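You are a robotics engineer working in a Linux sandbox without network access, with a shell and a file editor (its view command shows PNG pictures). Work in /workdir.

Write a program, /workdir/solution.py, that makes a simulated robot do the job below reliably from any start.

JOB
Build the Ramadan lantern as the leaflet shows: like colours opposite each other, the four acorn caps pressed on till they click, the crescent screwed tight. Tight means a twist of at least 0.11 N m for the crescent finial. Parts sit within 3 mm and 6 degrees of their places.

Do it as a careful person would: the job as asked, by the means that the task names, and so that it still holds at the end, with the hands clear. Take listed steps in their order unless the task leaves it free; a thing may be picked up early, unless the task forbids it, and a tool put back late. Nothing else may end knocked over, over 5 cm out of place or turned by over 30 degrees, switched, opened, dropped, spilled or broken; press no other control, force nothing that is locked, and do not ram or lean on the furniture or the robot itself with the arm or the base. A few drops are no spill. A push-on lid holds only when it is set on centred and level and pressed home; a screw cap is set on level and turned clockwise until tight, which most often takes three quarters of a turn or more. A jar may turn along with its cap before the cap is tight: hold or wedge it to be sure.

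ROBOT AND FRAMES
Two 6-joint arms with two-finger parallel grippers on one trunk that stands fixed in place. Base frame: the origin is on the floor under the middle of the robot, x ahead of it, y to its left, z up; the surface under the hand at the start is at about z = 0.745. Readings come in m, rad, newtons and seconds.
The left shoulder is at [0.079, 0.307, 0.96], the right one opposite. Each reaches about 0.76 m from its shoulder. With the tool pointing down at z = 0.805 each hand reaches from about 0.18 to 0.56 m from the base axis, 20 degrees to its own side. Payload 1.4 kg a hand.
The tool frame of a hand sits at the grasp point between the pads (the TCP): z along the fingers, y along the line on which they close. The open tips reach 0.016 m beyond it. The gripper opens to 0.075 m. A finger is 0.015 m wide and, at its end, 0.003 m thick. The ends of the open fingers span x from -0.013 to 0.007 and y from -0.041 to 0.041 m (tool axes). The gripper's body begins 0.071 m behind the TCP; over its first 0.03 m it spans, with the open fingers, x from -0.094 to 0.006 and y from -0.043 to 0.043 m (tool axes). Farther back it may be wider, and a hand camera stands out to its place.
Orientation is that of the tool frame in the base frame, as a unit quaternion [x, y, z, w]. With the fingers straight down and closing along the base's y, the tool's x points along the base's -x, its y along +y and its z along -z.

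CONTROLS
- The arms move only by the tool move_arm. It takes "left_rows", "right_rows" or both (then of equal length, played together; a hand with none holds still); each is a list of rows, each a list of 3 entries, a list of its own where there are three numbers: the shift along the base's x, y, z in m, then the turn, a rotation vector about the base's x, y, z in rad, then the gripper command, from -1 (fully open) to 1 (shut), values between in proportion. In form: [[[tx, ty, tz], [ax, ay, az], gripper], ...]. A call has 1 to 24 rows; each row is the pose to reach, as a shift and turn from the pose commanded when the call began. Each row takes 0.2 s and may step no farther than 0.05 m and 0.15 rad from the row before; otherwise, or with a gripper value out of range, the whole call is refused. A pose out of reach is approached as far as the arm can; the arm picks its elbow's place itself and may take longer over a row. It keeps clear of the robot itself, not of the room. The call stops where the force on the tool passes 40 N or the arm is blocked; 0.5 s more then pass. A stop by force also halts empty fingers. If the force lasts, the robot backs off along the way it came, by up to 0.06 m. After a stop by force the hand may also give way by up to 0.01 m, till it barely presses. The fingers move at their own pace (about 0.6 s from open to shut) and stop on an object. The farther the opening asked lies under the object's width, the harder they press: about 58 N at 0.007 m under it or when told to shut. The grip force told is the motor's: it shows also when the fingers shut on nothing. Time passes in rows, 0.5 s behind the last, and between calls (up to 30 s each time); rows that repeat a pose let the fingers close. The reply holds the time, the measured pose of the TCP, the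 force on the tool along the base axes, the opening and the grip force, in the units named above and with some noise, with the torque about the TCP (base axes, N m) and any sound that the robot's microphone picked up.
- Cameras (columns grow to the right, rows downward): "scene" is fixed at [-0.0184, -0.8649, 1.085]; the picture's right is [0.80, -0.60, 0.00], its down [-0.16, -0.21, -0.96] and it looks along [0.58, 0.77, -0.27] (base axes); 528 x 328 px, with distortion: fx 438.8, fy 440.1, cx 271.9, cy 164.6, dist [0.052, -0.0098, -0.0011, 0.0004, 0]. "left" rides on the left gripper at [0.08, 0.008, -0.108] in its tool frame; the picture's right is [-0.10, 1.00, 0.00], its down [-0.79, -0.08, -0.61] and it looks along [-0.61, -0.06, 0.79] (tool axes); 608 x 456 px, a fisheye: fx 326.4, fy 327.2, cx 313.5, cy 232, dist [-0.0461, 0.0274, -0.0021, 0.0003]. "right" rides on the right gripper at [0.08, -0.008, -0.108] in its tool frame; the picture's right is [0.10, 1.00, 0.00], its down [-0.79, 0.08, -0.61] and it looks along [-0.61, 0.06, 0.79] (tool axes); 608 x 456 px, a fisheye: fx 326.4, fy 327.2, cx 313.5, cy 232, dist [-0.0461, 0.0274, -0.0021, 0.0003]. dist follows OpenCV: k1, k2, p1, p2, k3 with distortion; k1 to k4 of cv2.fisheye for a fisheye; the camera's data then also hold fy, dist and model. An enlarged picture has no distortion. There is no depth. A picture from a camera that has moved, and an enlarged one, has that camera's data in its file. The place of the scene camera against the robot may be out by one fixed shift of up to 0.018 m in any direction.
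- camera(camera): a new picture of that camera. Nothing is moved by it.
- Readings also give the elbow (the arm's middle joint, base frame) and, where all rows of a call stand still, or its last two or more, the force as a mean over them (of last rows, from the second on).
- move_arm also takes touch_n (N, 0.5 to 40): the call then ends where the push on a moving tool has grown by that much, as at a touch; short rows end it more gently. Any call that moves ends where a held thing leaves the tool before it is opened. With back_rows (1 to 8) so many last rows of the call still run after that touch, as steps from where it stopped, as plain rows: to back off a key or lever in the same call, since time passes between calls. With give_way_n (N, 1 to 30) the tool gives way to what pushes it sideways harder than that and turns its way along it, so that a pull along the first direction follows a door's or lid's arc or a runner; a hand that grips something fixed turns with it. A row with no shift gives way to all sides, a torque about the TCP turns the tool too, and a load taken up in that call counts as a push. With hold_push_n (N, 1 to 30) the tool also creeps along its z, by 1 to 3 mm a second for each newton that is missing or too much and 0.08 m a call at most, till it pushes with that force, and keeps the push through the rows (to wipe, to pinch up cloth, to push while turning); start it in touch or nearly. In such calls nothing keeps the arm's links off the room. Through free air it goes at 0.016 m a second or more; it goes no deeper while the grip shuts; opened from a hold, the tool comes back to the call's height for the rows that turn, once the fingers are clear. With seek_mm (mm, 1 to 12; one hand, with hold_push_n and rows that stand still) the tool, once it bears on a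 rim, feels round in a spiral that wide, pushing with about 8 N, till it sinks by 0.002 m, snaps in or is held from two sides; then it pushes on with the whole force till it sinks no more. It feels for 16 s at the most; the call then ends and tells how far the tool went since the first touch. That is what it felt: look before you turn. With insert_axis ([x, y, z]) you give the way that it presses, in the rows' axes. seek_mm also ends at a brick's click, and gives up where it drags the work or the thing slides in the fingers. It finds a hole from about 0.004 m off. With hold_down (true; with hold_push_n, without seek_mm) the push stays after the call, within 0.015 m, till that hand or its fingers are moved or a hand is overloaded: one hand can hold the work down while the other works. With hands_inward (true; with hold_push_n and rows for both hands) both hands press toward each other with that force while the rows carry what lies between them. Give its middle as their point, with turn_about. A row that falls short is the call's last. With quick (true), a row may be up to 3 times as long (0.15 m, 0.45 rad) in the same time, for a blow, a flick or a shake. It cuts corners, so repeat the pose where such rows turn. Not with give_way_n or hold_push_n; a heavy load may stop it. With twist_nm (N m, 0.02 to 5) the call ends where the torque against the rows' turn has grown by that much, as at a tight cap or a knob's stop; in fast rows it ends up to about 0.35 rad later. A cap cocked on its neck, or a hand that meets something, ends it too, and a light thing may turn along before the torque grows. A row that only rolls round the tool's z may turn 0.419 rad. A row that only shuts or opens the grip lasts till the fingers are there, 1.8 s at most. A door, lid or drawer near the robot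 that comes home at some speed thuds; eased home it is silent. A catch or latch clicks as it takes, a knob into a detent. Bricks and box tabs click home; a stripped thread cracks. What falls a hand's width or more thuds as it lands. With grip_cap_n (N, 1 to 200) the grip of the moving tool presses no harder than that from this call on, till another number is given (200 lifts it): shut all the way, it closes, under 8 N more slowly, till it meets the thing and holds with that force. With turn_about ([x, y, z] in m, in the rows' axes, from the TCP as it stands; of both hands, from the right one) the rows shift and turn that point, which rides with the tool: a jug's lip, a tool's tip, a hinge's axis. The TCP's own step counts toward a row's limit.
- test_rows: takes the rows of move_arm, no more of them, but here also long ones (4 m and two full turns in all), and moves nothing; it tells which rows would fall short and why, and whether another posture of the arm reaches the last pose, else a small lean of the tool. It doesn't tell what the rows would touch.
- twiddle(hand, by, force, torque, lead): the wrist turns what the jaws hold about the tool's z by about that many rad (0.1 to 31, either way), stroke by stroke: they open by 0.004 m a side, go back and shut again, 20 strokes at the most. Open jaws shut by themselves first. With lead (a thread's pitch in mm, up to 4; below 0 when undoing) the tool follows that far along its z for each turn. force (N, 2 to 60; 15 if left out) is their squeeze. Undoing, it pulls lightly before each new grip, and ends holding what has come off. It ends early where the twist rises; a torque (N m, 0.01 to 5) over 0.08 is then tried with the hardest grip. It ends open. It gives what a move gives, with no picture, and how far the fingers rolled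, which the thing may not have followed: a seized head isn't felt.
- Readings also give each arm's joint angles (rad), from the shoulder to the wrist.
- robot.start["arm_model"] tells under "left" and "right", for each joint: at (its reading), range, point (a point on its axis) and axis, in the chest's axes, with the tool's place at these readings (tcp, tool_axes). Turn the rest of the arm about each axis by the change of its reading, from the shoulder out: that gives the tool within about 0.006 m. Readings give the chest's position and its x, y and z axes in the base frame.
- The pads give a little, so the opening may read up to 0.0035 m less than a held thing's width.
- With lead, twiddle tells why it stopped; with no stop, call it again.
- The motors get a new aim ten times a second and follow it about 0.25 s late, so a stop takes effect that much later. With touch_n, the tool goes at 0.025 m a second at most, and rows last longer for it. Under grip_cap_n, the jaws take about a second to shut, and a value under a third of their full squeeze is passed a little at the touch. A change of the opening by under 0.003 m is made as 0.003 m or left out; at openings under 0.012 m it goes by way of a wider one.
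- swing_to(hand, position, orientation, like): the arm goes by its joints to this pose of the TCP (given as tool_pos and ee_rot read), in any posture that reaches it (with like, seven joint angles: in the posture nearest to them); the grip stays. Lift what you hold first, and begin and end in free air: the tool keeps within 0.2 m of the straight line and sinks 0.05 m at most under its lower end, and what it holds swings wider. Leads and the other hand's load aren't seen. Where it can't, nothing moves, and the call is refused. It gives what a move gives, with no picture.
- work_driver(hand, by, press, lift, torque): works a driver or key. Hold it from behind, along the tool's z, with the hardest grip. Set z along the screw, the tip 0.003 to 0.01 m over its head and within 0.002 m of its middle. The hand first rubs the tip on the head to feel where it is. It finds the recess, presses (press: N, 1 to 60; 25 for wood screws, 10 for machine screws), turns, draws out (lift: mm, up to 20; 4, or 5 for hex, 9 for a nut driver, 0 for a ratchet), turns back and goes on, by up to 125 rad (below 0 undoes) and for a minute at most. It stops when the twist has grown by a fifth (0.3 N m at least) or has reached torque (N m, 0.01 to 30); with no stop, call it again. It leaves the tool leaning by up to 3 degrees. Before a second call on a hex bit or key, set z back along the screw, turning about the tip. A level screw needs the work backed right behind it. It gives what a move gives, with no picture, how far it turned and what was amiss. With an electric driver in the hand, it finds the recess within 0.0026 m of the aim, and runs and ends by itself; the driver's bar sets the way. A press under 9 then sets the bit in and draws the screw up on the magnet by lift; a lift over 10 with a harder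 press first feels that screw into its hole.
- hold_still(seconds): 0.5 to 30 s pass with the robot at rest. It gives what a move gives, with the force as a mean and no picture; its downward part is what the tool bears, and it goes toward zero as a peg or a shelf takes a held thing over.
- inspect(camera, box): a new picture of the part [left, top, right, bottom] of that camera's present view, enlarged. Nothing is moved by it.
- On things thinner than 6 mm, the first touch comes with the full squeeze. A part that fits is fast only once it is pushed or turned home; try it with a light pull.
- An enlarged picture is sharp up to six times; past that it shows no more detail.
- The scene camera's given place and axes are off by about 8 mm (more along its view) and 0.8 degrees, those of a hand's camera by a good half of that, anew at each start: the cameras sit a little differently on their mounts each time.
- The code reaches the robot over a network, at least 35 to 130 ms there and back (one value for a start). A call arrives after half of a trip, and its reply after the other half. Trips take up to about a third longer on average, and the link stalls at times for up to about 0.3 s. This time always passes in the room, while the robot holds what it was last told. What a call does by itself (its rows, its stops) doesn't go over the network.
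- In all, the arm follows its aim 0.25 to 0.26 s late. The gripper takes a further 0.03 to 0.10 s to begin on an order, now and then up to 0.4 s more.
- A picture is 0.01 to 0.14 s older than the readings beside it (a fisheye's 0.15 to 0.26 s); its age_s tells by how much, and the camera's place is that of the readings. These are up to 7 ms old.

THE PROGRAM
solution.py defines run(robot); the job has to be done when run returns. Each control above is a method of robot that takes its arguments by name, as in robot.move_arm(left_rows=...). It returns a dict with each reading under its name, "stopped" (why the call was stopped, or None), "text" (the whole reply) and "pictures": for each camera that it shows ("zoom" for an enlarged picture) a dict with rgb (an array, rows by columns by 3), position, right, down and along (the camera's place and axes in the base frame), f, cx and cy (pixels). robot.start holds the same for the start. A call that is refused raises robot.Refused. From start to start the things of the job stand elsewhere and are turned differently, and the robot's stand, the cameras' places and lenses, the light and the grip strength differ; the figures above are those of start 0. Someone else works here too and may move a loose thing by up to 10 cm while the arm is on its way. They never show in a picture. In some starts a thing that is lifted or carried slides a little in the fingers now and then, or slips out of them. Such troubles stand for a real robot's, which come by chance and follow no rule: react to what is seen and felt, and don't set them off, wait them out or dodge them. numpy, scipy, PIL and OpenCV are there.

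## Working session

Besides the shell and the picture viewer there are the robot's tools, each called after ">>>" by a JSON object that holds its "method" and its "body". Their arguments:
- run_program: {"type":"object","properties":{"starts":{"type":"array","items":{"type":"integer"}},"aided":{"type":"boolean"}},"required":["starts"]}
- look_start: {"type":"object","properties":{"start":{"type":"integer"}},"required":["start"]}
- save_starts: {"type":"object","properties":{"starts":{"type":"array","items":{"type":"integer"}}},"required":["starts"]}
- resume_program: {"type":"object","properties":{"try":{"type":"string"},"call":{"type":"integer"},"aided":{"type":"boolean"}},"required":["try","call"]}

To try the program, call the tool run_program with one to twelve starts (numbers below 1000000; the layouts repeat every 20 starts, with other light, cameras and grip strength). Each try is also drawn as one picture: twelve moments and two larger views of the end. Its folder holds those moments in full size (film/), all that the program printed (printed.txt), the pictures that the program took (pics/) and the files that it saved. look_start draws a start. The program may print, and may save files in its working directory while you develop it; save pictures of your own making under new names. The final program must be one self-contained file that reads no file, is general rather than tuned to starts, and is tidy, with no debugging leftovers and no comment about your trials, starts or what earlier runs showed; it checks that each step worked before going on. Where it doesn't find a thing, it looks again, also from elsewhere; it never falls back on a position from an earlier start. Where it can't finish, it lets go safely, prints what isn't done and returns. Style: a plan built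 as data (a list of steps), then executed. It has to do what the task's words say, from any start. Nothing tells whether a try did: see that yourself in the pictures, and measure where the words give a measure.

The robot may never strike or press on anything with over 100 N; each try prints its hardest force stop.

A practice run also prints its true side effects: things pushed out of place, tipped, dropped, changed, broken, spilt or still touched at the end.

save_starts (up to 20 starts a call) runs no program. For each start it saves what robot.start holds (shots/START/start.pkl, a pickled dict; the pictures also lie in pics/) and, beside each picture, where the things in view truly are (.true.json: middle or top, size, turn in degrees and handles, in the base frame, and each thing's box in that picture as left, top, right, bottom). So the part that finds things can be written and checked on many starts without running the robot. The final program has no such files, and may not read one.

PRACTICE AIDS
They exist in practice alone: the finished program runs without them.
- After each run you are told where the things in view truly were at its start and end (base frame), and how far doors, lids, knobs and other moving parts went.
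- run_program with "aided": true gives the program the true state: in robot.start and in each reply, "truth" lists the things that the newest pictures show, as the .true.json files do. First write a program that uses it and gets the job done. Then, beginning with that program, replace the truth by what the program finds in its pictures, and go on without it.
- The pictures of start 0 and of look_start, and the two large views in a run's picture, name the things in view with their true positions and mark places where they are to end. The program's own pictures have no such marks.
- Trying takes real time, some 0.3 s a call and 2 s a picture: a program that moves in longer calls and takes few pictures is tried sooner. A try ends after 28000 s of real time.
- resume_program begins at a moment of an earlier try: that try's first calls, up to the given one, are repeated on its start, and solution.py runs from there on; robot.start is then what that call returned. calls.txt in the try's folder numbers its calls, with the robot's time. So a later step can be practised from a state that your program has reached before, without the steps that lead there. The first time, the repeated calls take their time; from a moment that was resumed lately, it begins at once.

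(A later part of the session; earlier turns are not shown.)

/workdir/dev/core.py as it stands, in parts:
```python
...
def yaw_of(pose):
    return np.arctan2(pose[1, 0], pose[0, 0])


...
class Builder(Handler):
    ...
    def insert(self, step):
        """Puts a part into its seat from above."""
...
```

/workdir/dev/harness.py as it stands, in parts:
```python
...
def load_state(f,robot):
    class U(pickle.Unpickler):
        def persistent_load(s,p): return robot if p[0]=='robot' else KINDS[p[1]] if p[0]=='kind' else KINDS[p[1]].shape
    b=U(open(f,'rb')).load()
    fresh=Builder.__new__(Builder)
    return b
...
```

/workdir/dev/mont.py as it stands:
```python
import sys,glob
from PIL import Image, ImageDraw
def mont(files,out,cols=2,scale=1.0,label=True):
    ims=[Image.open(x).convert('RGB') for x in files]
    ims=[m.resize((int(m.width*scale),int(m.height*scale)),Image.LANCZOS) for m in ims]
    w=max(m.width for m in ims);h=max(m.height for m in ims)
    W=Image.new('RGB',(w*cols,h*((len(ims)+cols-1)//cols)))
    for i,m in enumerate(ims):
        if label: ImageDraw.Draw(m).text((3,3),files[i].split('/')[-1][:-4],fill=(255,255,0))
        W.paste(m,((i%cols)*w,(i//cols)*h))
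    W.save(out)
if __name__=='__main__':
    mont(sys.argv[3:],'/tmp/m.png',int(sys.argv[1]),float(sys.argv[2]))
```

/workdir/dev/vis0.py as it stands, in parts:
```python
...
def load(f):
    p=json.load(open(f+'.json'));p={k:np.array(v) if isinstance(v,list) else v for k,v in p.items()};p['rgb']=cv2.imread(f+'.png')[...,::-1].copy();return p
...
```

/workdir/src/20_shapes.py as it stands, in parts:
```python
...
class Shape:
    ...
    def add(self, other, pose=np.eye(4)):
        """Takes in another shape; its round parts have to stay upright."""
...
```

```bash
cd /workdir; grep -n "def tray_shape" -A12 src/20_shapes.py; rm -f /tmp/m.png; python3 dev/mont.py 4 0.6 runs/030_start21/fits/141.jpg runs/030_start26/fits/148.jpg runs/030_start29/fits/137.jpg runs/030_start29/fits/139.jpg runs/030_start33/fits/140.jpg runs/030_start33/fits/141.jpg runs/030_start30/fits/180.jpg runs/030_start30/fits/164.jpg; python3 - <<'EOF'
import json,glob
for s in (1,6,9,13,10):
    seen=set()
    for f in glob.glob(f'/workdir/shots/{s}/pics/*.true.json'):
        j=json.load(open(f))
        for t in (j if isinstance(j,list) else j.get('things',j)):
            if 'tray' in t['name'] and t['name'] not in seen: seen.add(t['name']);print(s,{k:v for k,v in t.items() if 'box' not in k})
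EOF
```

```text
245:def tray_shape(half_x, half_y):
246-    """The rim of a tray."""
247-    shape = Shape()
248-    for sign in (1, -1):
249-        shape.slab(sign * rectangle(half_x - 9, half_x, -half_y, half_y), 0, 11)
250-        shape.slab(sign * rectangle(-half_x, half_x, half_y - 9, half_y), 0, 11)
251-    return shape
252-
253-
254-def leaflet_shape(half=210.0, height=297.0, lean=28.0):
255-    """The leaflet leans back from its lower edge, which runs along y."""
256-    return Shape(8).add(Shape(8).prism(rectangle(0, 3, -half, half), 0, height), turn(Y, lean * DEG))
257-
```

View /tmp/m.png

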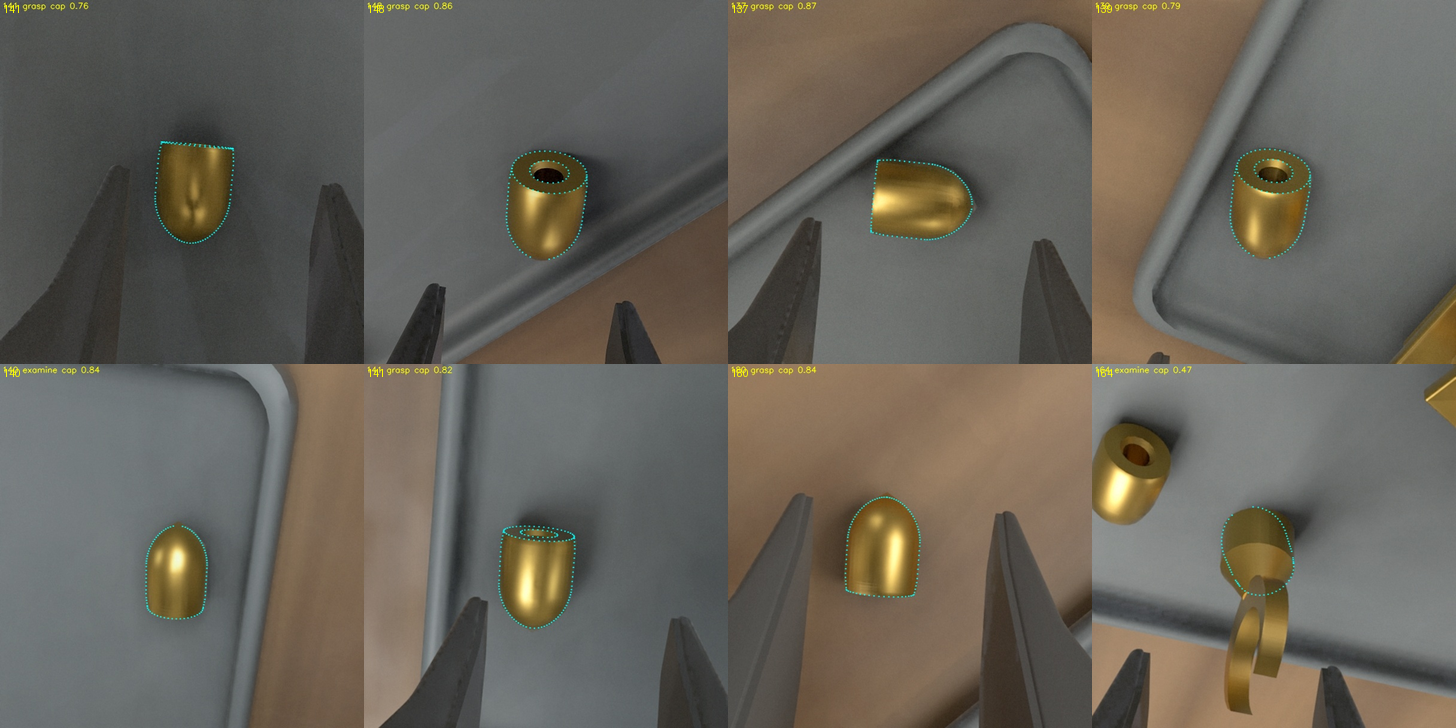

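```bash
cd /workdir; ls shots/1 shots/1/pics; python3 - <<'EOF'
import json,glob
for s in range(0,20,2):
    seen=set()
    for f in glob.glob(f'/workdir/shots/{s}/**/*.true.json',recursive=True):
        j=json.load(open(f))
        L=j if isinstance(j,list) else [v for v in j.values() if isinstance(v,list)][0]
        for t in L:
            n=t.get('name',t.get('thing',''))
            if 'tray' in str(t) and n not in seen: seen.add(n);print(s,{k:v for k,v in t.items() if 'box' not in k})
EOF
export OMP_NUM_THREADS=1; cat > /tmp/t1.py <<'EOF'
import sys; sys.path.insert(0,'/workdir/dev')
from harness import *
for s in (21,22,23,24,26,27,28,29,30,32,33,35):
    b=load_state(f'/workdir/runs/030_start{s}/state01.pkl',None)
    print(s,np.round(b.lantern[:2,3]*1e3),[(np.round(p[:2,3]*1e3).tolist(),round(np.degrees(yaw_of(p)),1),np.round(h*2e3).tolist()) for p,h in b.table.trays])
EOF
python3 /tmp/t1.py
```

```text
shots/1:
pics
start.pkl

shots/1/pics:
000_left.json
000_left.png
000_left.true.json
000_right.json
000_right.png
000_right.true.json
000_scene.json
000_scene.png
000_scene.true.json
21 [453.   8.] [([424.0, -264.0], np.float64(6.1), [298.0, 319.0]), ([438.0, 326.0], np.float64(89.2), [320.0, 299.0])]
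22 [472. 112.] [([475.0, 435.0], np.float64(87.7), [322.0, 297.0]), ([491.0, -153.0], np.float64(1.7), [298.0, 317.0])]
23 [396. -66.] [([388.0, 233.0], np.float64(88.9), [315.0, 298.0]), ([391.0, -363.0], np.float64(0.7), [300.0, 319.0])]
24 [442.  50.] [([373.0, -225.0], np.float64(86.5), [318.0, 302.0]), ([391.0, 361.0], np.float64(88.6), [319.0, 298.0])]
26 [409.  30.] [([427.0, -288.0], np.float64(5.7), [299.0, 320.0]), ([448.0, 312.0], np.float64(89.1), [318.0, 298.0])]
27 [385. -40.] [([396.0, 276.0], np.float64(90.0), [315.0, 297.0]), ([405.0, -306.0], np.float64(3.5), [298.0, 320.0])]
28 [420.   9.] [([365.0, -330.0], np.float64(85.9), [321.0, 303.0]), ([392.0, 270.0], np.float64(90.0), [315.0, 294.0])]
29 [439. 112.] [([381.0, 379.0], np.float64(88.0), [320.0, 298.0]), ([397.0, -211.0], np.float64(1.6), [301.0, 320.0])]
30 [521. 101.] [([474.0, -249.0], np.float64(87.3), [318.0, 300.0]), ([500.0, 370.0], np.float64(85.9), [321.0, 297.0])]
32 [428. -11.] [([429.0, -274.0], np.float64(90.0), [318.0, 297.0]), ([454.0, 333.0], np.float64(88.1), [319.0, 297.0])]
33 [404. 110.] [([396.0, 425.0], np.float64(1.4), [298.0, 320.0]), ([399.0, -150.0], np.float64(1.9), [300.0, 319.0])]
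35 [422. -12.] [([435.0, -260.0], np.float64(88.4), [319.0, 299.0]), ([444.0, 316.0], np.float64(90.0), [318.0, 297.0])]
```

```bash
cd /workdir; dev/said 030_start30 "cap.*way" 5 16 | cut -c1-130; echo; dev/said 030_start33 "holder" 7 12; echo; dev/said 030_start33 "pane" 4 7;  echo; dev/said 030_start24 "cap" 4 5; echo; dev/said 030_start27 "cap" 4 5; echo; dev/said 030_start28 "cap" 5 5; echo; dev/said 030_start22 "cap" 4 5;  echo; dev/said 030_start35 "cap" 4 5
```

```text
1473.9 > grasp acorn cap right at [ 0.656 -0.214 0.751] tilt -30 head 134 cost 2.51
1478.2 fit180 grasp cap q0.84 n93 s1.8 [5.1,2.5,1.6,-1.4,-1.3,-0.1] FAR near0.30
1487.3 reach_down n12 off [3,-0.3,4.2,0.3,-0.7,-0] z 22.5 w 27.9 
1489.7 reach_down n9 off [2.4,0.8,4.3,0.3,-0.5,0.1] z 22.6 w 27.9 
1492.0 reach_down n9 off [4,1,4.3,-0,-1.1,0.3] z 22.6 w 27.9 
1492.0 SAID While trying to press acorn cap 3 onto its rod: something is in the fingers' way
1568.3 stock [0.36 0.011] [('dome',569,-299),('crescent',520,-367),('cap',655,-213),('cap',471,-307)]
1580.8 fit181 examine cap q0.74 n88 s1.5 [-8.6,14.6,-0.2,-2.9,1.9,150.4] 
1580.8 > grasp acorn cap right at [ 0.662 -0.209 0.753] tilt -23 head 133 cost 2.19
1585.4 fit182 grasp cap q0.81 n72 s2.5 [-6.8,-7,-1.1,0.7,0.7,0.2] FAR near0.24
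1594.5 reach_down n12 off [2.1,2.2,3.7,-0.1,-0.6,0.3] z 23.0 w 27.9 
1596.9 reach_down n9 off [3.2,0.7,3.8,0.1,-0.8,0.1] z 23.1 w 27.9 
1599.3 reach_down n9 off [3.2,0.5,3.7,0.1,-0.8,0.1] z 23.1 w 27.9 
1599.3 SAID While trying to press acorn cap 3 onto its rod: something is in the fingers' way
1664.8 stock [0.36 0.011] [('dome',567,-299),('crescent',511,-363),('cap',655,-213),('cap',471,-309)]
1677.1 fit183 examine cap q0.83 n92 s1.0 [-14.1,8.1,-1.6,-2,1.3,150.5] 
1677.1 > grasp acorn cap right at [ 0.657 -0.215 0.751] tilt -32 head 133 cost 2.36
1681.2 fit184 grasp cap q0.83 n93 s1.7 [4.2,4.2,1.2,-0.3,-0.3,1] FAR near0.19
1687.8 reach_down n12 off [1.6,1.6,5.6,-0.2,-0.4,0.3] z 23.0 w 27.9 
1690.2 reach_down n9 off [2,1.7,5.3,0,-0.3,0.3] z 22.7 w 27.9 
1692.5 reach_down n9 off [2.9,0.6,5.2,0.2,-0.7,0.1] z 22.6 w 27.9 
1692.5 SAID While trying to press acorn cap 3 onto its rod: something is in the fingers' way

 199.6 STEP 2 set the candle holder into the base
 210.1 fit003 examine holder q0.90 n160 s1.2 [2.8,-0.6,0.2,0.3,-0.3,0] 
 210.1 > grasp candle holder left at [ 0.312 -0.052 0.759] tilt 20 head -49 cost 0.58
 218.9 fit004 grasp holder q0.81 n159 s2.0 [-1.1,-0.5,0.1,-0.4,0.3,0.5] far+0.01
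 225.5 reach_down n12 off [-0.9,1.5,-1.3,0.3,0,0.2] z 29.3 w 52.5 
 228.0 reach_down n9 off [-1.4,1,-1.2,0.4,0,-0.2] z 29.3 w 52.5 
 230.4 reach_down n9 off [-2.3,1.8,-2.1,0.4,0.2,0.1] z 28.4 w 52.5 
 230.4 SAID While trying to set the candle holder into the base: something is in the fingers' way
 293.4 stock [0.386 0.092] [('plate',476,-83),('dome',471,-193),('pane',459,409),('pane',331,507),('pane',455,513),('pane',335,405),('pillar',303,307),('pillar',495,315),
 305.4 fit005 examine holder q0.88 n159 s0.9 [0.3,-0.9,0.5,0.2,-0.1,0.1] 
 305.4 > grasp candle holder left at [ 0.311 -0.052 0.759] tilt 20 head -59 cost 0.56
 315.4 fit006 grasp holder q0.82 n159 s2.0 [-1.4,-0.3,-0.3,-0.4,0.1,1.8] far+0.01
 324.7 reach_down n12 off [0.7,0.8,-3,0,0.1,0.1] z 27.4 w 52.5 
 327.1 reach_down n9 off [-1.4,-0.3,-2.2,0,0.2,-0.2] z 28.2 w 52.5 
 329.5 reach_down n9 off [-1.9,0,-1.5,0.3,0.1,-0.1] z 28.9 w 52.5 
 333.1 fit007 check_hold holder q0.74 n146 s3.2 [-1.6,0.1,-0.7,0.1,-0.2,-0] far-0.00
 336.3 > carry tilt 20 head -44 room 0.60
 336.3 fit008 check_hold holder q0.75 n146 s0.8 [0.2,0,-0.4,-0,0.1,0] far+0.00
 336.3 fit009 sight_lantern base q0.72 n523 s1.6 [-0.9,-0.4,-0.4,0.1,0.1,0] far+0.00
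 348.1 fit010 check_hold holder q0.79 n129 s0.5 [0.1,0.1,-0.2,-0.1,-0.1,0] far+0.00

 869.6 STEP 11 slide a green pane into the grooves
 874.8 fit095 examine pane q0.48 n115 s2.1 [5.1,-1.7,-1,-0.1,-0.2,164.5] 
 874.8 > grasp green pane left at [0.462 0.519 0.792] tilt 20 head 75 cost 0.58
 879.0 fit096 grasp pane q0.33 n111 s1.2 [0.4,-0.4,-0.2,0.2,0.1,-0.1] far+0.07
 879.0 SAID While trying to slide a green pane into the grooves: the green pane has moved
 936.3 stock [0.385 0.09 ] [('plate',472,-83),('dome',471,-193),('pane',455,515),('crescent',369,-243),('cap',409,-179),('cap',279,-261),('cap',471,-267),('cap',271,-51)]
 947.3 fit097 examine pane q0.61 n211 s4.4 [-3.9,-0.7,2,-0.4,1.1,-178.8] 
 947.3 > grasp green pane left at [0.451 0.514 0.796] tilt 21 head 92 cost 0.60
 954.6 fit098 grasp pane q0.70 n111 s0.9 [-0.6,-0.3,0.3,-0,-0.1,0.1] far-0.00
 961.2 reach_down n12 off [-1.1,-0.5,-1.9,-0.1,0,-0] z 86.1 w 18.2 
 963.7 reach_down n9 off [-1.1,-1.9,-0.8,-0.3,0.3,-0.2] z 87.2 w 18.2 
 966.1 reach_down n9 off [-0.9,-0.4,-1.1,0.1,0.1,-0.1] z 86.8 w 18.2 

 855.8 STEP 13 press acorn cap 1 onto its rod
 865.6 fit114 examine cap q0.79 n127 s1.8 [-1.1,2.3,-2.6,-0.3,-0.7,4.6] 
 865.6 > grasp acorn cap right at [ 0.265 -0.23 0.755] tilt -10 head 64 cost 1.17
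 870.0 fit115 grasp cap q0.00 n129 s1.3 [-0.1,-1.2,-0.1,0,-0,-0] far+0.00
 870.0 SAID While trying to press acorn cap 1 onto its rod: the acorn cap has moved
 932.4 stock [0.344 0.022] [('dome',477,-295),('crescent',369,-295),('cap',305,-359),('cap',437,-359),('cap',261,-315),('cap',295,-293)]
 948.3 fit116 examine cap q0.86 n89 s1.6 [4.3,16.7,-1.7,-0.1,3.3,167.9] 
 948.3 > grasp acorn cap right at [ 0.291 -0.294 0.756] tilt -13 head -122 cost 0.82
 957.2 fit117 grasp cap q0.80 n131 s1.3 [3.7,-2.7,1.2,0.7,-0.4,-1.1] FAR near0.32
 966.7 reach_down n13 off [1.6,-0.5,1.2,0,-0.3,-0.2] z 25.0 w 27.5 

 969.7 STEP 14 press acorn cap 2 onto its rod
 976.4 fit136 examine cap q0.88 n89 s1.9 [-1.3,7.3,-0.8,0,2.3,11.2] 
 976.4 > grasp acorn cap right at [ 0.411 -0.364 0.757] tilt 38 head -7 cost 1.37
 981.0 fit137 grasp cap q0.00 n67 s0.4 [-0.1,-0.3,-0.1,0.1,0.3,0.2] far+0.05
 981.0 SAID While trying to press acorn cap 2 onto its rod: the acorn cap has moved
1046.0 stock [ 0.338 -0.013] [('dome',477,-345),('crescent',527,-442),('cap',377,-287),('cap',529,-291),('cap',411,-435)]
1055.8 fit138 examine cap q0.86 n127 s0.3 [1.1,-0.5,-0.2,0,-0.9,-1.1] 
1055.8 > grasp acorn cap right at [ 0.412 -0.436 0.757] tilt -14 head 1 cost 1.02
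1059.4 fit139 grasp cap q0.84 n133 s2.3 [-2.2,0.3,1,-0,0.7,0.2] far+0.00
1065.9 reach_down n12 off [0.3,0,1.4,0.1,-0.1,-0.2] z 26.2 w 27.6 

 951.1 > grasp acorn cap right at [ 0.38 -0.384 0.759] tilt -15 head 89 cost 0.60
 956.8 fit124 grasp cap q0.85 n133 s1.4 [-1.5,0.9,0.8,-0.7,-1.1,-1.3] far+0.01
 968.9 reach_down n12 off [-0,-2.4,1.6,-0.4,-0.2,-0.2] z 28.3 w 27.6 
 971.3 reach_down n9 off [1.2,-0.5,1.8,-0.2,-0.3,0] z 28.5 w 27.6 
 973.8 reach_down n9 off [0.2,-2.1,1.3,-0.2,0,-0.2] z 28.0 w 27.6 
 975.0 SAID While trying to press acorn cap 1 onto its rod: the fingers missed the acorn cap
1048.3 stock [0.355 0.015] [('dome',467,-377),('crescent',353,-457),('cap',367,-347),('cap',347,-395),('cap',343,-229),('cap',415,-443)]
1063.4 fit125 examine cap q0.86 n129 s1.8 [-2,2.8,1,-0.6,-1.1,-19.6] 
1063.4 > grasp acorn cap right at [ 0.347 -0.394 0.758] tilt -15 head 39 cost 1.31
1067.2 fit126 grasp cap q0.81 n131 s1.6 [-0.8,1.2,0.9,-0.8,-0.2,-0.1] far+0.00
1079.2 reach_down n12 off [0.6,-2.7,0.9,-0.1,-0.1,-0.5] z 26.7 w 27.9 

1393.8 press_on n16 off [-0.4,-0.2,-0.3,-0.3,0.3,0.4] z 130.3 w 13.6 
1397.8 STEP 16 press acorn cap 4 onto its rod
1404.2 fit178 examine cap q0.00 n127 s1.0 [-8.9,1.3,0.1,-0.5,-0.3,30.1] 
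1408.4 fit179 examine cap q0.00 n121 s1.3 [-13.8,-4.3,0.1,-2.5,-1.6,54.9] 
1408.4 SAID While trying to press acorn cap 4 onto its rod: the acorn cap is not where it was
1472.2 stock [0.345 0.069] [('dome',559,-197),('crescent',514,-289),('cap',441,-241)]
1483.0 fit180 examine cap q0.79 n112 s1.3 [1.8,1.4,-2.1,-1.4,-0.5,-2.1] 
1483.0 > grasp acorn cap right at [ 0.442 -0.24 0.756] tilt -14 head -81 cost 0.87
1488.1 fit181 grasp cap q0.82 n131 s1.9 [-1.6,-0.3,1.4,0.6,0.4,0.5] far+0.00
1494.6 reach_down n12 off [-1.2,1.2,1.4,0.1,0.2,0.3] z 24.9 w 28.3 

 860.6 fit113 check_seat plate q0.85 n264 s1.7 [-0.8,0.3,0.2,0,0.1,-0] far+0.01
 860.6 STEP 13 press acorn cap 1 onto its rod
 870.8 fit114 examine cap q0.38 n52 s0.5 [-8.4,6.4,-7.5,44.2,78.3,0.1] 
 879.6 fit115 examine cap q0.40 n84 s0.9 [-10.5,-8.5,0.2,0.9,0.2,-67.4] 
 879.6 SAID While trying to press acorn cap 1 onto its rod: the acorn cap is not where it was
 946.2 stock [ 0.353 -0.017] [('dome',505,-309),('crescent',489,-387),('cap',311,-339),('cap',315,-171),('cap',433,-339),('cap',445,-283)]
 963.1 fit116 examine cap q0.85 n129 s0.6 [-2.4,-2.1,-0.6,0.3,-0,-24.2] 
 963.1 > grasp acorn cap right at [ 0.434 -0.339 0.757] tilt -20 head 115 cost 0.80
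 966.7 fit117 grasp cap q0.83 n110 s1.7 [-1,-0.8,1,-0.1,0.1,-0.5] far+0.01
 978.5 reach_down n12 off [0.8,-0.6,1.7,0,-0.4,-0.4] z 25.9 w 28.1 
```

```bash
cd /workdir; dev/said 030_start23 "cap" 12 42 1 | cut -c1-150;
```

```text
1164.8 press_on n6 off [1.4,0.2,4,-0.4,-0.3,0] z 134.3 w 13.4 
1166.5 ! move_arm None {'heard': 'snap'}
1166.5 press_on n6 off [-0.4,-1.7,3.4,-0.6,-0.7,-0.2] z 133.7 w 13.4 
1170.3 press_on n16 off [0.8,1.1,0.8,0.1,-0.1,0.4] z 131.1 w 13.4 
1174.3 STEP 16 press acorn cap 4 onto its rod
1181.5 fit169 examine cap q0.88 n91 s1.0 [1,-0.9,-0.5,1,-0.2,18.6] 
1181.5 > grasp acorn cap right at [ 0.559 -0.401 0.752] tilt 15 head -12 cost 0.80
1186.2 fit170 grasp cap q0.86 n92 s1.6 [0.1,0.1,1,0.6,-0.4,0.4] far+0.01
1192.7 reach_down n12 off [-0.1,-0.9,0.7,0.3,-0,-0.2] z 20.5 w 33.3 
1196.2 fit171 check_hold cap q0.77 n86 s2.6 [0.7,0.8,-1,3.3,0.4,-1.1] FAR near0.61
1196.2 > put_down [ 0.39 -0.31 0.757]
1198.7 ! move_arm stopped in row 6 (right hand): the held thing left the tool; the commanded pose is now the measured one {'stopped in row 6 (right ha
1198.7 SAID While trying to press acorn cap 4 onto its rod: the right arm was stopped: stopped in row 6 (right hand): the held thing left the tool; th
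1264.5 stock [ 0.339 -0.01 ] [('dome',465,-457),('crescent',281,-268),('cap',469,-345)]
1274.9 fit172 examine cap q0.91 n89 s1.1 [-1,-16.1,-1,0.4,-2,171.3] 
1274.9 > grasp acorn cap right at [ 0.469 -0.342 0.757] tilt -14 head 81 cost 0.60
1281.7 fit173 grasp cap q0.86 n131 s2.0 [-1.1,0.4,2.1,-1.2,-0.8,-0.4] far+0.01
1288.2 reach_down n12 off [-0.5,1.5,-1.9,0.1,0.4,0.4] z 23.3 w 28.2 
1290.6 reach_down n9 off [-0.4,0.8,-1.8,0.1,0.2,0.3] z 23.3 w 28.2 
1292.9 reach_down n9 off [-1.2,-0.5,-1.8,0,0.3,0] z 23.4 w 28.2 
1296.4 fit174 check_hold cap q0.78 n103 s2.0 [-0.2,0.2,-1,-0,0.3,0] far+0.01
1301.0 > carry tilt 75 head 83 room 0.32
1301.0 fit175 check_hold cap q0.76 n103 s0.5 [0.1,0,-0.2,-0,0.1,0.1] far+0.00
1301.0 fit176 sight_lantern lantern q0.68 n713 s3.7 [0.1,-0.9,1.4,0.1,-0.1,0.1] far+0.02
1305.7 fit177 check_hold cap q0.75 n103 s0.5 [0,-0,0.1,-0,-0,0.2] far+0.00
1305.7 fit178 sight_lantern lantern q0.66 n626 s4.0 [0,-0.5,1.5,-0,-0.1,-0.2] far+0.02
1317.6 feel_down n10 off [0.2,-1.4,-3.1,-0.5,0.5,-0.4] z 125.9 w 13.1 
1319.1 release n5 off [0.4,-0.7,1.1,0.2,-0.5,0.3] z 127.1 w 13.1 
1324.7 fit179 <genexpr> cap q0.86 n76 s1.0 [0.2,1.1,-0.8,1.4,0.4,-0] far+0.03
1324.7 fit180 examine cap q0.89 n76 s0.4 [0.2,1,-0.5,2.8,0.1,-0] 
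1324.7 fit181 sight_lantern lantern q0.75 n1166 s2.2 [0.6,1.6,0.6,-0.1,0,0.2] far+0.00
1324.7 > on pin [-0.4,-2.1,2.8,1.4,-0,89.4]
1324.7 > clasp acorn cap right tilt 0 head 38 cost 0.68 yaw 45 z 111.5
1328.9 fit182 sight_lantern lantern q0.73 n1190 s1.7 [0.6,1.6,0.3,-0,0.1,-0.1] far-0.00
1336.9 reach_down n15 off [1.1,-0,-0.4,0.1,0,-0.2] z 132.5 w 28.2 
1340.2 press_on n8 off [1.5,-0.8,2.3,0.4,-0.3,-0] z 133.1 w 13.4 
1342.0 ! move_arm None {'heard': 'snap'}
1342.0 press_on n6 off [1.4,-0.2,1.7,0.4,-0.3,0] z 132.6 w 13.4 
1344.9 press_on n12 off [1.3,-1,0,0.3,0.1,-0.1] z 130.9 w 13.4 
1349.1 STEP 17 set the dome into the collar
1354.3 fit183 examine dome q0.68 n316 s1.1 [-3.1,-0.5,0.2,-0.3,0.3,-1.7] 
1354.3 > grasp dome right at [ 0.462 -0.457 0.787] tilt 20 head 28 cost 0.86
1360.2 fit184 grasp dome q0.62 n265 s2.9 [-2,1,-1,-0.1,-0.1,0.2] far+0.01
1369.2 reach_down n12 off [0.8,1.7,-0,-0,0.1,0.3] z 23.6 w 70.7 
1371.6 reach_down n9 off [0.1,-0.1,-0.6,-0,0.1,0] z 23.0 w 70.7 
1375.6 SAID While trying to set the dome into the collar: the dome is not in the fingers as it should be
1412.4 > carry tilt 20 head 80 room 0.48
1412.4 SAID While trying to set the dome into the collar: the dome is not in the fingers as it should be
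1450.5 > carry tilt 20 head 80 room 0.48
1450.5 SAID While trying to set the dome into the collar: the dome is not in the fingers as it should be
1486.3 > put_down [ 0.38 -0.38 0.75]
1492.3 > carry tilt 20 head -30 room 0.82
1498.6 put_down n12 off [0.9,0.3,13.6,0,-0.4,0.1] z 35.3 w 53.8 
1500.5 release n7 off [-0.5,0.5,-0.4,0.1,0.1,-0.1] z 34.9 w 53.8 
1505.5 fit185 examine dome q0.71 n285 s0.8 [1.7,-1.5,-11.5,-0.3,0.4,-0.4] 
```

```bash
cd /workdir; dev/said 030_start32 "pillar" 12 22 1 | cut -c1-150; echo; dev/said 030_start35 "cap 3" 8 16 1 | cut -c1-150
```

```text
 400.5 feel_down n10 off [0.2,-0.2,-2.3,0.2,-0,0.1] z 200.9 w 15.6 
 405.8 insert n23 off [1,-0.1,-0.6,-0.2,-0.1,-0] z 106.1 w 15.6 
 408.3 feel_down n9 off [0,-0.9,-1.2,-0.1,-0.3,-0.1] z 100.6 w 15.6 
 409.9 release n5 off [0.2,0.1,-1.6,-0.1,-0,0] z 99.0 w 15.6 
 415.6 fit037 sight_lantern lantern q0.65 n521 s0.4 [-0.1,0.4,0.1,0,0,-0.1] far+0.00
 415.6 fit038 check_seat pillar q0.85 n236 s1.6 [0.5,0.6,-0.2,0.1,0,0.2] far+0.03
 415.6 STEP 6 slide pillar 3 over its rod
 420.0 fit039 examine pillar q0.80 n330 s1.7 [-0.8,1.1,-0.1,0.2,-0.3,76.6] 
 420.0 > grasp pillar left at [0.48 0.22 0.797] tilt 10 head -92 cost 0.60
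 427.0 fit040 grasp pillar q0.84 n269 s2.6 [0.4,-2.4,0.4,-0.1,-0,-0] far+0.00
 436.7 reach_down n12 off [-1.3,0.2,-0.7,0.2,0.2,0.1] z 90.4 w 28.6 
 440.4 fit041 check_hold pillar q0.36 n250 s2.8 [1,-1,-0.1,1,0.4,-0.1] far+0.07
 440.4 SAID While trying to slide pillar 3 over its rod: the pillar is not in the fingers as it should be
 484.5 > carry tilt 10 head -32 room 0.34
 484.5 fit042 check_hold pillar q0.45 n273 s2.6 [2.6,-0.8,5.7,0.7,-0.3,-2.5] FAR near0.37
 484.5 SAID While trying to slide pillar 3 over its rod: the pillar is not in the fingers as it should be
 526.8 > carry tilt 10 head -32 room 0.34
 526.8 fit043 check_hold pillar q0.44 n254 s2.2 [1.5,-1,5.6,0.9,-1.1,-1.3] FAR near0.33
 526.8 SAID While trying to slide pillar 3 over its rod: the pillar is not in the fingers as it should be
 563.7 > put_down [0.57 0.07 0.745]
 570.6 > carry tilt 10 head 0 room 0.50
 582.5 put_down n12 off [-7.1,1.5,-21.7,0.2,2.5,0.1] z 66.2 w 15.0 
 585.0 release n9 off [-8.7,-0.2,-20.7,0.2,2.2,-0.2] z 45.4 w 15.1 
 591.7 fit044 examine pillar q0.35 n168 s2.8 [-52,1,36.6,70.7,73.7,59.6] 
 599.3 fit045 examine pillar q0.31 n193 s1.2 [54.1,3.7,27,66.3,-65.8,-72.8] 
 599.3 SAID While trying to slide pillar 3 over its rod: the pillar is not where it was
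 674.1 stock [0.354 0.012] [('plate',472,-227),('dome',523,-347),('pane',517,311),('pane',393,417),('pane',519,419),('pane',389,315),('pillar',385,253
 689.4 fit046 examine pillar q0.76 n310 s1.9 [-0.7,-0,0.3,0.5,-0.2,76.5] 
 689.4 > grasp pillar left at [0.544 0.217 0.798] tilt 20 head -2 cost 0.66
 693.8 fit047 grasp pillar q0.77 n351 s0.7 [-0,-0,-0.1,-0.1,-0.1,0.3] far+0.00
 706.2 reach_down n12 off [-0.5,-0.2,-1.6,0,0.2,-0.2] z 89.3 w 28.1 
 709.9 fit048 check_hold pillar q0.80 n290 s1.7 [-0.3,0.8,-0.3,-0.6,0,-0.2] far+0.01
 713.2 > carry tilt 20 head -32 room 0.54
 713.2 fit049 check_hold pillar q0.77 n290 s0.7 [0.2,0,0.1,-0.1,0.2,-0.2] far+0.00
 713.2 fit050 sight_lantern lantern q0.66 n890 s1.4 [0.8,-0.2,-0.3,0,0.1,-0.4] far+0.00

1192.5 press_on n6 off [0.3,-1,-0.6,-0.2,-0,-0.2] z 129.7 w 13.7 
1195.4 press_on n12 off [-0.3,1.9,0.8,0.4,-0.3,0.2] z 131.1 w 13.7 
1199.6 STEP 15 press acorn cap 3 onto its rod
1205.6 fit149 examine cap q0.87 n110 s1.1 [0.6,1.7,-1.1,1.1,-0.2,10] 
1205.6 > grasp acorn cap right at [ 0.31 -0.338 0.756] tilt 39 head -65 cost 2.63
1211.8 fit150 grasp cap q0.65 n65 s3.2 [2.3,-0.7,2.6,-1,1.3,0.2] far+0.04
1218.3 reach_down n12 off [-0.7,-0.2,-0.2,-0.1,-0.1,0.2] z 23.1 w 27.7 
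1221.9 fit151 check_hold cap q0.42 n35 s1.5 [0.2,0.2,-0.7,-0.1,-0.4,-0.1] far-0.31
1221.9 SAID While trying to press acorn cap 3 onto its rod: the acorn cap is not in the fingers as it should be
1263.6 > carry tilt -50 head -59 room 0.49
1263.6 fit152 check_hold cap q0.60 n34 s0.5 [-0.1,0.1,-0.2,-0.1,-0.1,-0.1] far+0.01
1263.6 fit153 sight_lantern lantern q0.32 n770 s2.9 [-3.9,1.7,1.1,0.2,0.2,-5.8] FAR near0.22
1263.6 SAID While trying to press acorn cap 3 onto its rod: the lantern is not where it was
1304.6 > carry tilt -50 head -59 room 0.49
1304.6 fit154 check_hold cap q0.60 n33 s0.4 [0.1,0,-0.1,-0.1,-0.1,-0.1] far+0.13
1304.6 fit155 sight_lantern lantern q0.30 n781 s2.4 [-3.3,-0.8,1,-0.2,0,-4.7] FAR near0.21
1304.6 SAID While trying to press acorn cap 3 onto its rod: the lantern is not where it was
1339.0 > put_down [ 0.34 -0.47 0.752]
1346.0 > carry tilt 40 head -0 room 0.42
1357.5 put_down n12 off [1.8,0.8,3.2,0,-0.8,-0] z 22.3 w 13.3 
1359.2 release n5 off [-1.3,0.8,0.5,-0,-0.1,0.1] z 22.8 w 13.3 
1369.7 fit156 examine cap q0.88 n127 s0.7 [-2.8,-0.3,-2.2,89.8,0.3,-0.7] 
1369.7 > grasp acorn cap right at [ 0.379 -0.259 0.757] tilt 39 head -1 cost 1.48
1376.0 fit157 grasp cap q0.62 n66 s2.6 [1.4,0.3,2.3,0,-0.9,-0.2] far+0.07
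1382.5 reach_down n12 off [1.2,-0.5,0.5,0,-0.3,-0.3] z 23.5 w 28.1 
```

```bash
cd /workdir; dev/lg 030_start23 NONE | awk '$1>1371 && $1<1377' | cut -c1-120;  dev/lg 030_start23 | awk '$1>1505' | cut -c1-130 | head -24; rm -f /tmp/m.png; R=runs/030_start; python3 dev/mont.py 4 0.6 ${R}32/fits/040.jpg ${R}32/fits/041.jpg ${R}32/fits/042.jpg ${R}23/fits/184.jpg ${R}35/fits/151.jpg ${R}35/fits/153.jpg ${R}33/fits/095.jpg ${R}33/fits/096.jpg  ${R}23/fits/185.jpg ${R}23/fits/189.jpg ${R}23/fits/190.jpg ${R}23/fits/191.jpg
```

```text
1371.6 reach_down n9 off [0.1,-0.1,-0.6,-0,0.1,0] z 23.0 w 70.7 
1373.2 set_gap n2 off [-0.4,-0,-0.7,0,0.2,0] z 22.9 w 57.3 
1375.6 withdraw n9 off [-2.7,-0.2,-4.8,0.5,0.6,-0.1] z 62.8 w 53.8 
1375.6 SAID While trying to set the dome into the collar: the dome is not in the fingers as it should be
1505.5 fit185 examine dome q0.71 n285 s0.8 [1.7,-1.5,-11.5,-0.3,0.4,-0.4] 
1505.5 > grasp dome right at [ 0.363 -0.441 0.787] tilt 20 head -30 cost 0.82
1508.2 fit186 grasp dome q0.60 n270 s2.2 [-0.4,0.5,1.2,-0.2,0,0.3] far+0.01
1514.8 reach_down n12 off [-0.9,-1.3,-0.4,0.1,0.2,-0.3] z 25.2 w 70.7 
1518.8 fit187 check_hold dome q0.67 n238 s2.7 [0.4,-0,-1.3,0.1,-0.1,0.2] far+0.01
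1523.4 > carry tilt 20 head 81 room 0.47
1523.4 fit188 check_hold dome q0.69 n238 s0.9 [0.1,0.1,-0.2,-0.1,-0.4,0] far-0.00
1523.4 fit189 sight_lantern lantern q0.25 n898 s1.3 [0.3,0.3,-0.4,0.1,-0,-0.2] far+0.04
1523.4 SAID While trying to set the dome into the collar: the lantern is not where it was
1526.0 relax n1 off [-0.1,-1.6,-1,-0.3,0.3,-0.3] z 171.2 w 57.0 M [0.03,-0.05,0.02] 
1560.3 > put_down [ 0.38 -0.38 0.75]
1565.2 > carry tilt 19 head -30 room 0.82
1576.6 put_down n12 off [1.1,1,4.9,-0.2,-0,0.3] z 25.6 w 57.0 
1578.3 release n6 off [-0.7,0.1,-0.5,0,0.2,-0] z 25.0 w 57.0 
1583.2 fit190 examine dome q0.68 n288 s0.9 [-0.3,-0.1,-2.5,-0,0.1,-0.1] 
1583.2 > grasp dome right at [ 0.361 -0.439 0.787] tilt 20 head -30 cost 0.82
1585.9 fit191 grasp dome q0.62 n267 s1.5 [-1.1,0.2,-0.1,-0,0.1,0.4] far-0.00
1592.4 reach_down n12 off [1.5,0,1.1,-0.1,-0.2,0.1] z 25.8 w 71.0 
1594.8 reach_down n9 off [-0.4,-1,-0.2,0.2,0.1,-0.3] z 24.4 w 71.0 
1598.3 fit192 check_hold dome q0.69 n234 s0.8 [-1.6,-0.1,-2,0.3,-0.7,0.4] FAR near0.35
1602.3 > carry tilt 19 head -9 room 0.43
1602.3 fit193 check_hold dome q0.68 n250 s1.0 [1.4,0.1,3.3,-0.3,-0.7,-0.2] FAR near0.39
1602.3 fit194 sight_lantern lantern q0.34 n929 s1.8 [0.7,-7.1,0.2,0.1,0,3] FAR near0.25
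1602.3 SAID While trying to set the dome into the collar: the lantern is not where it was
```

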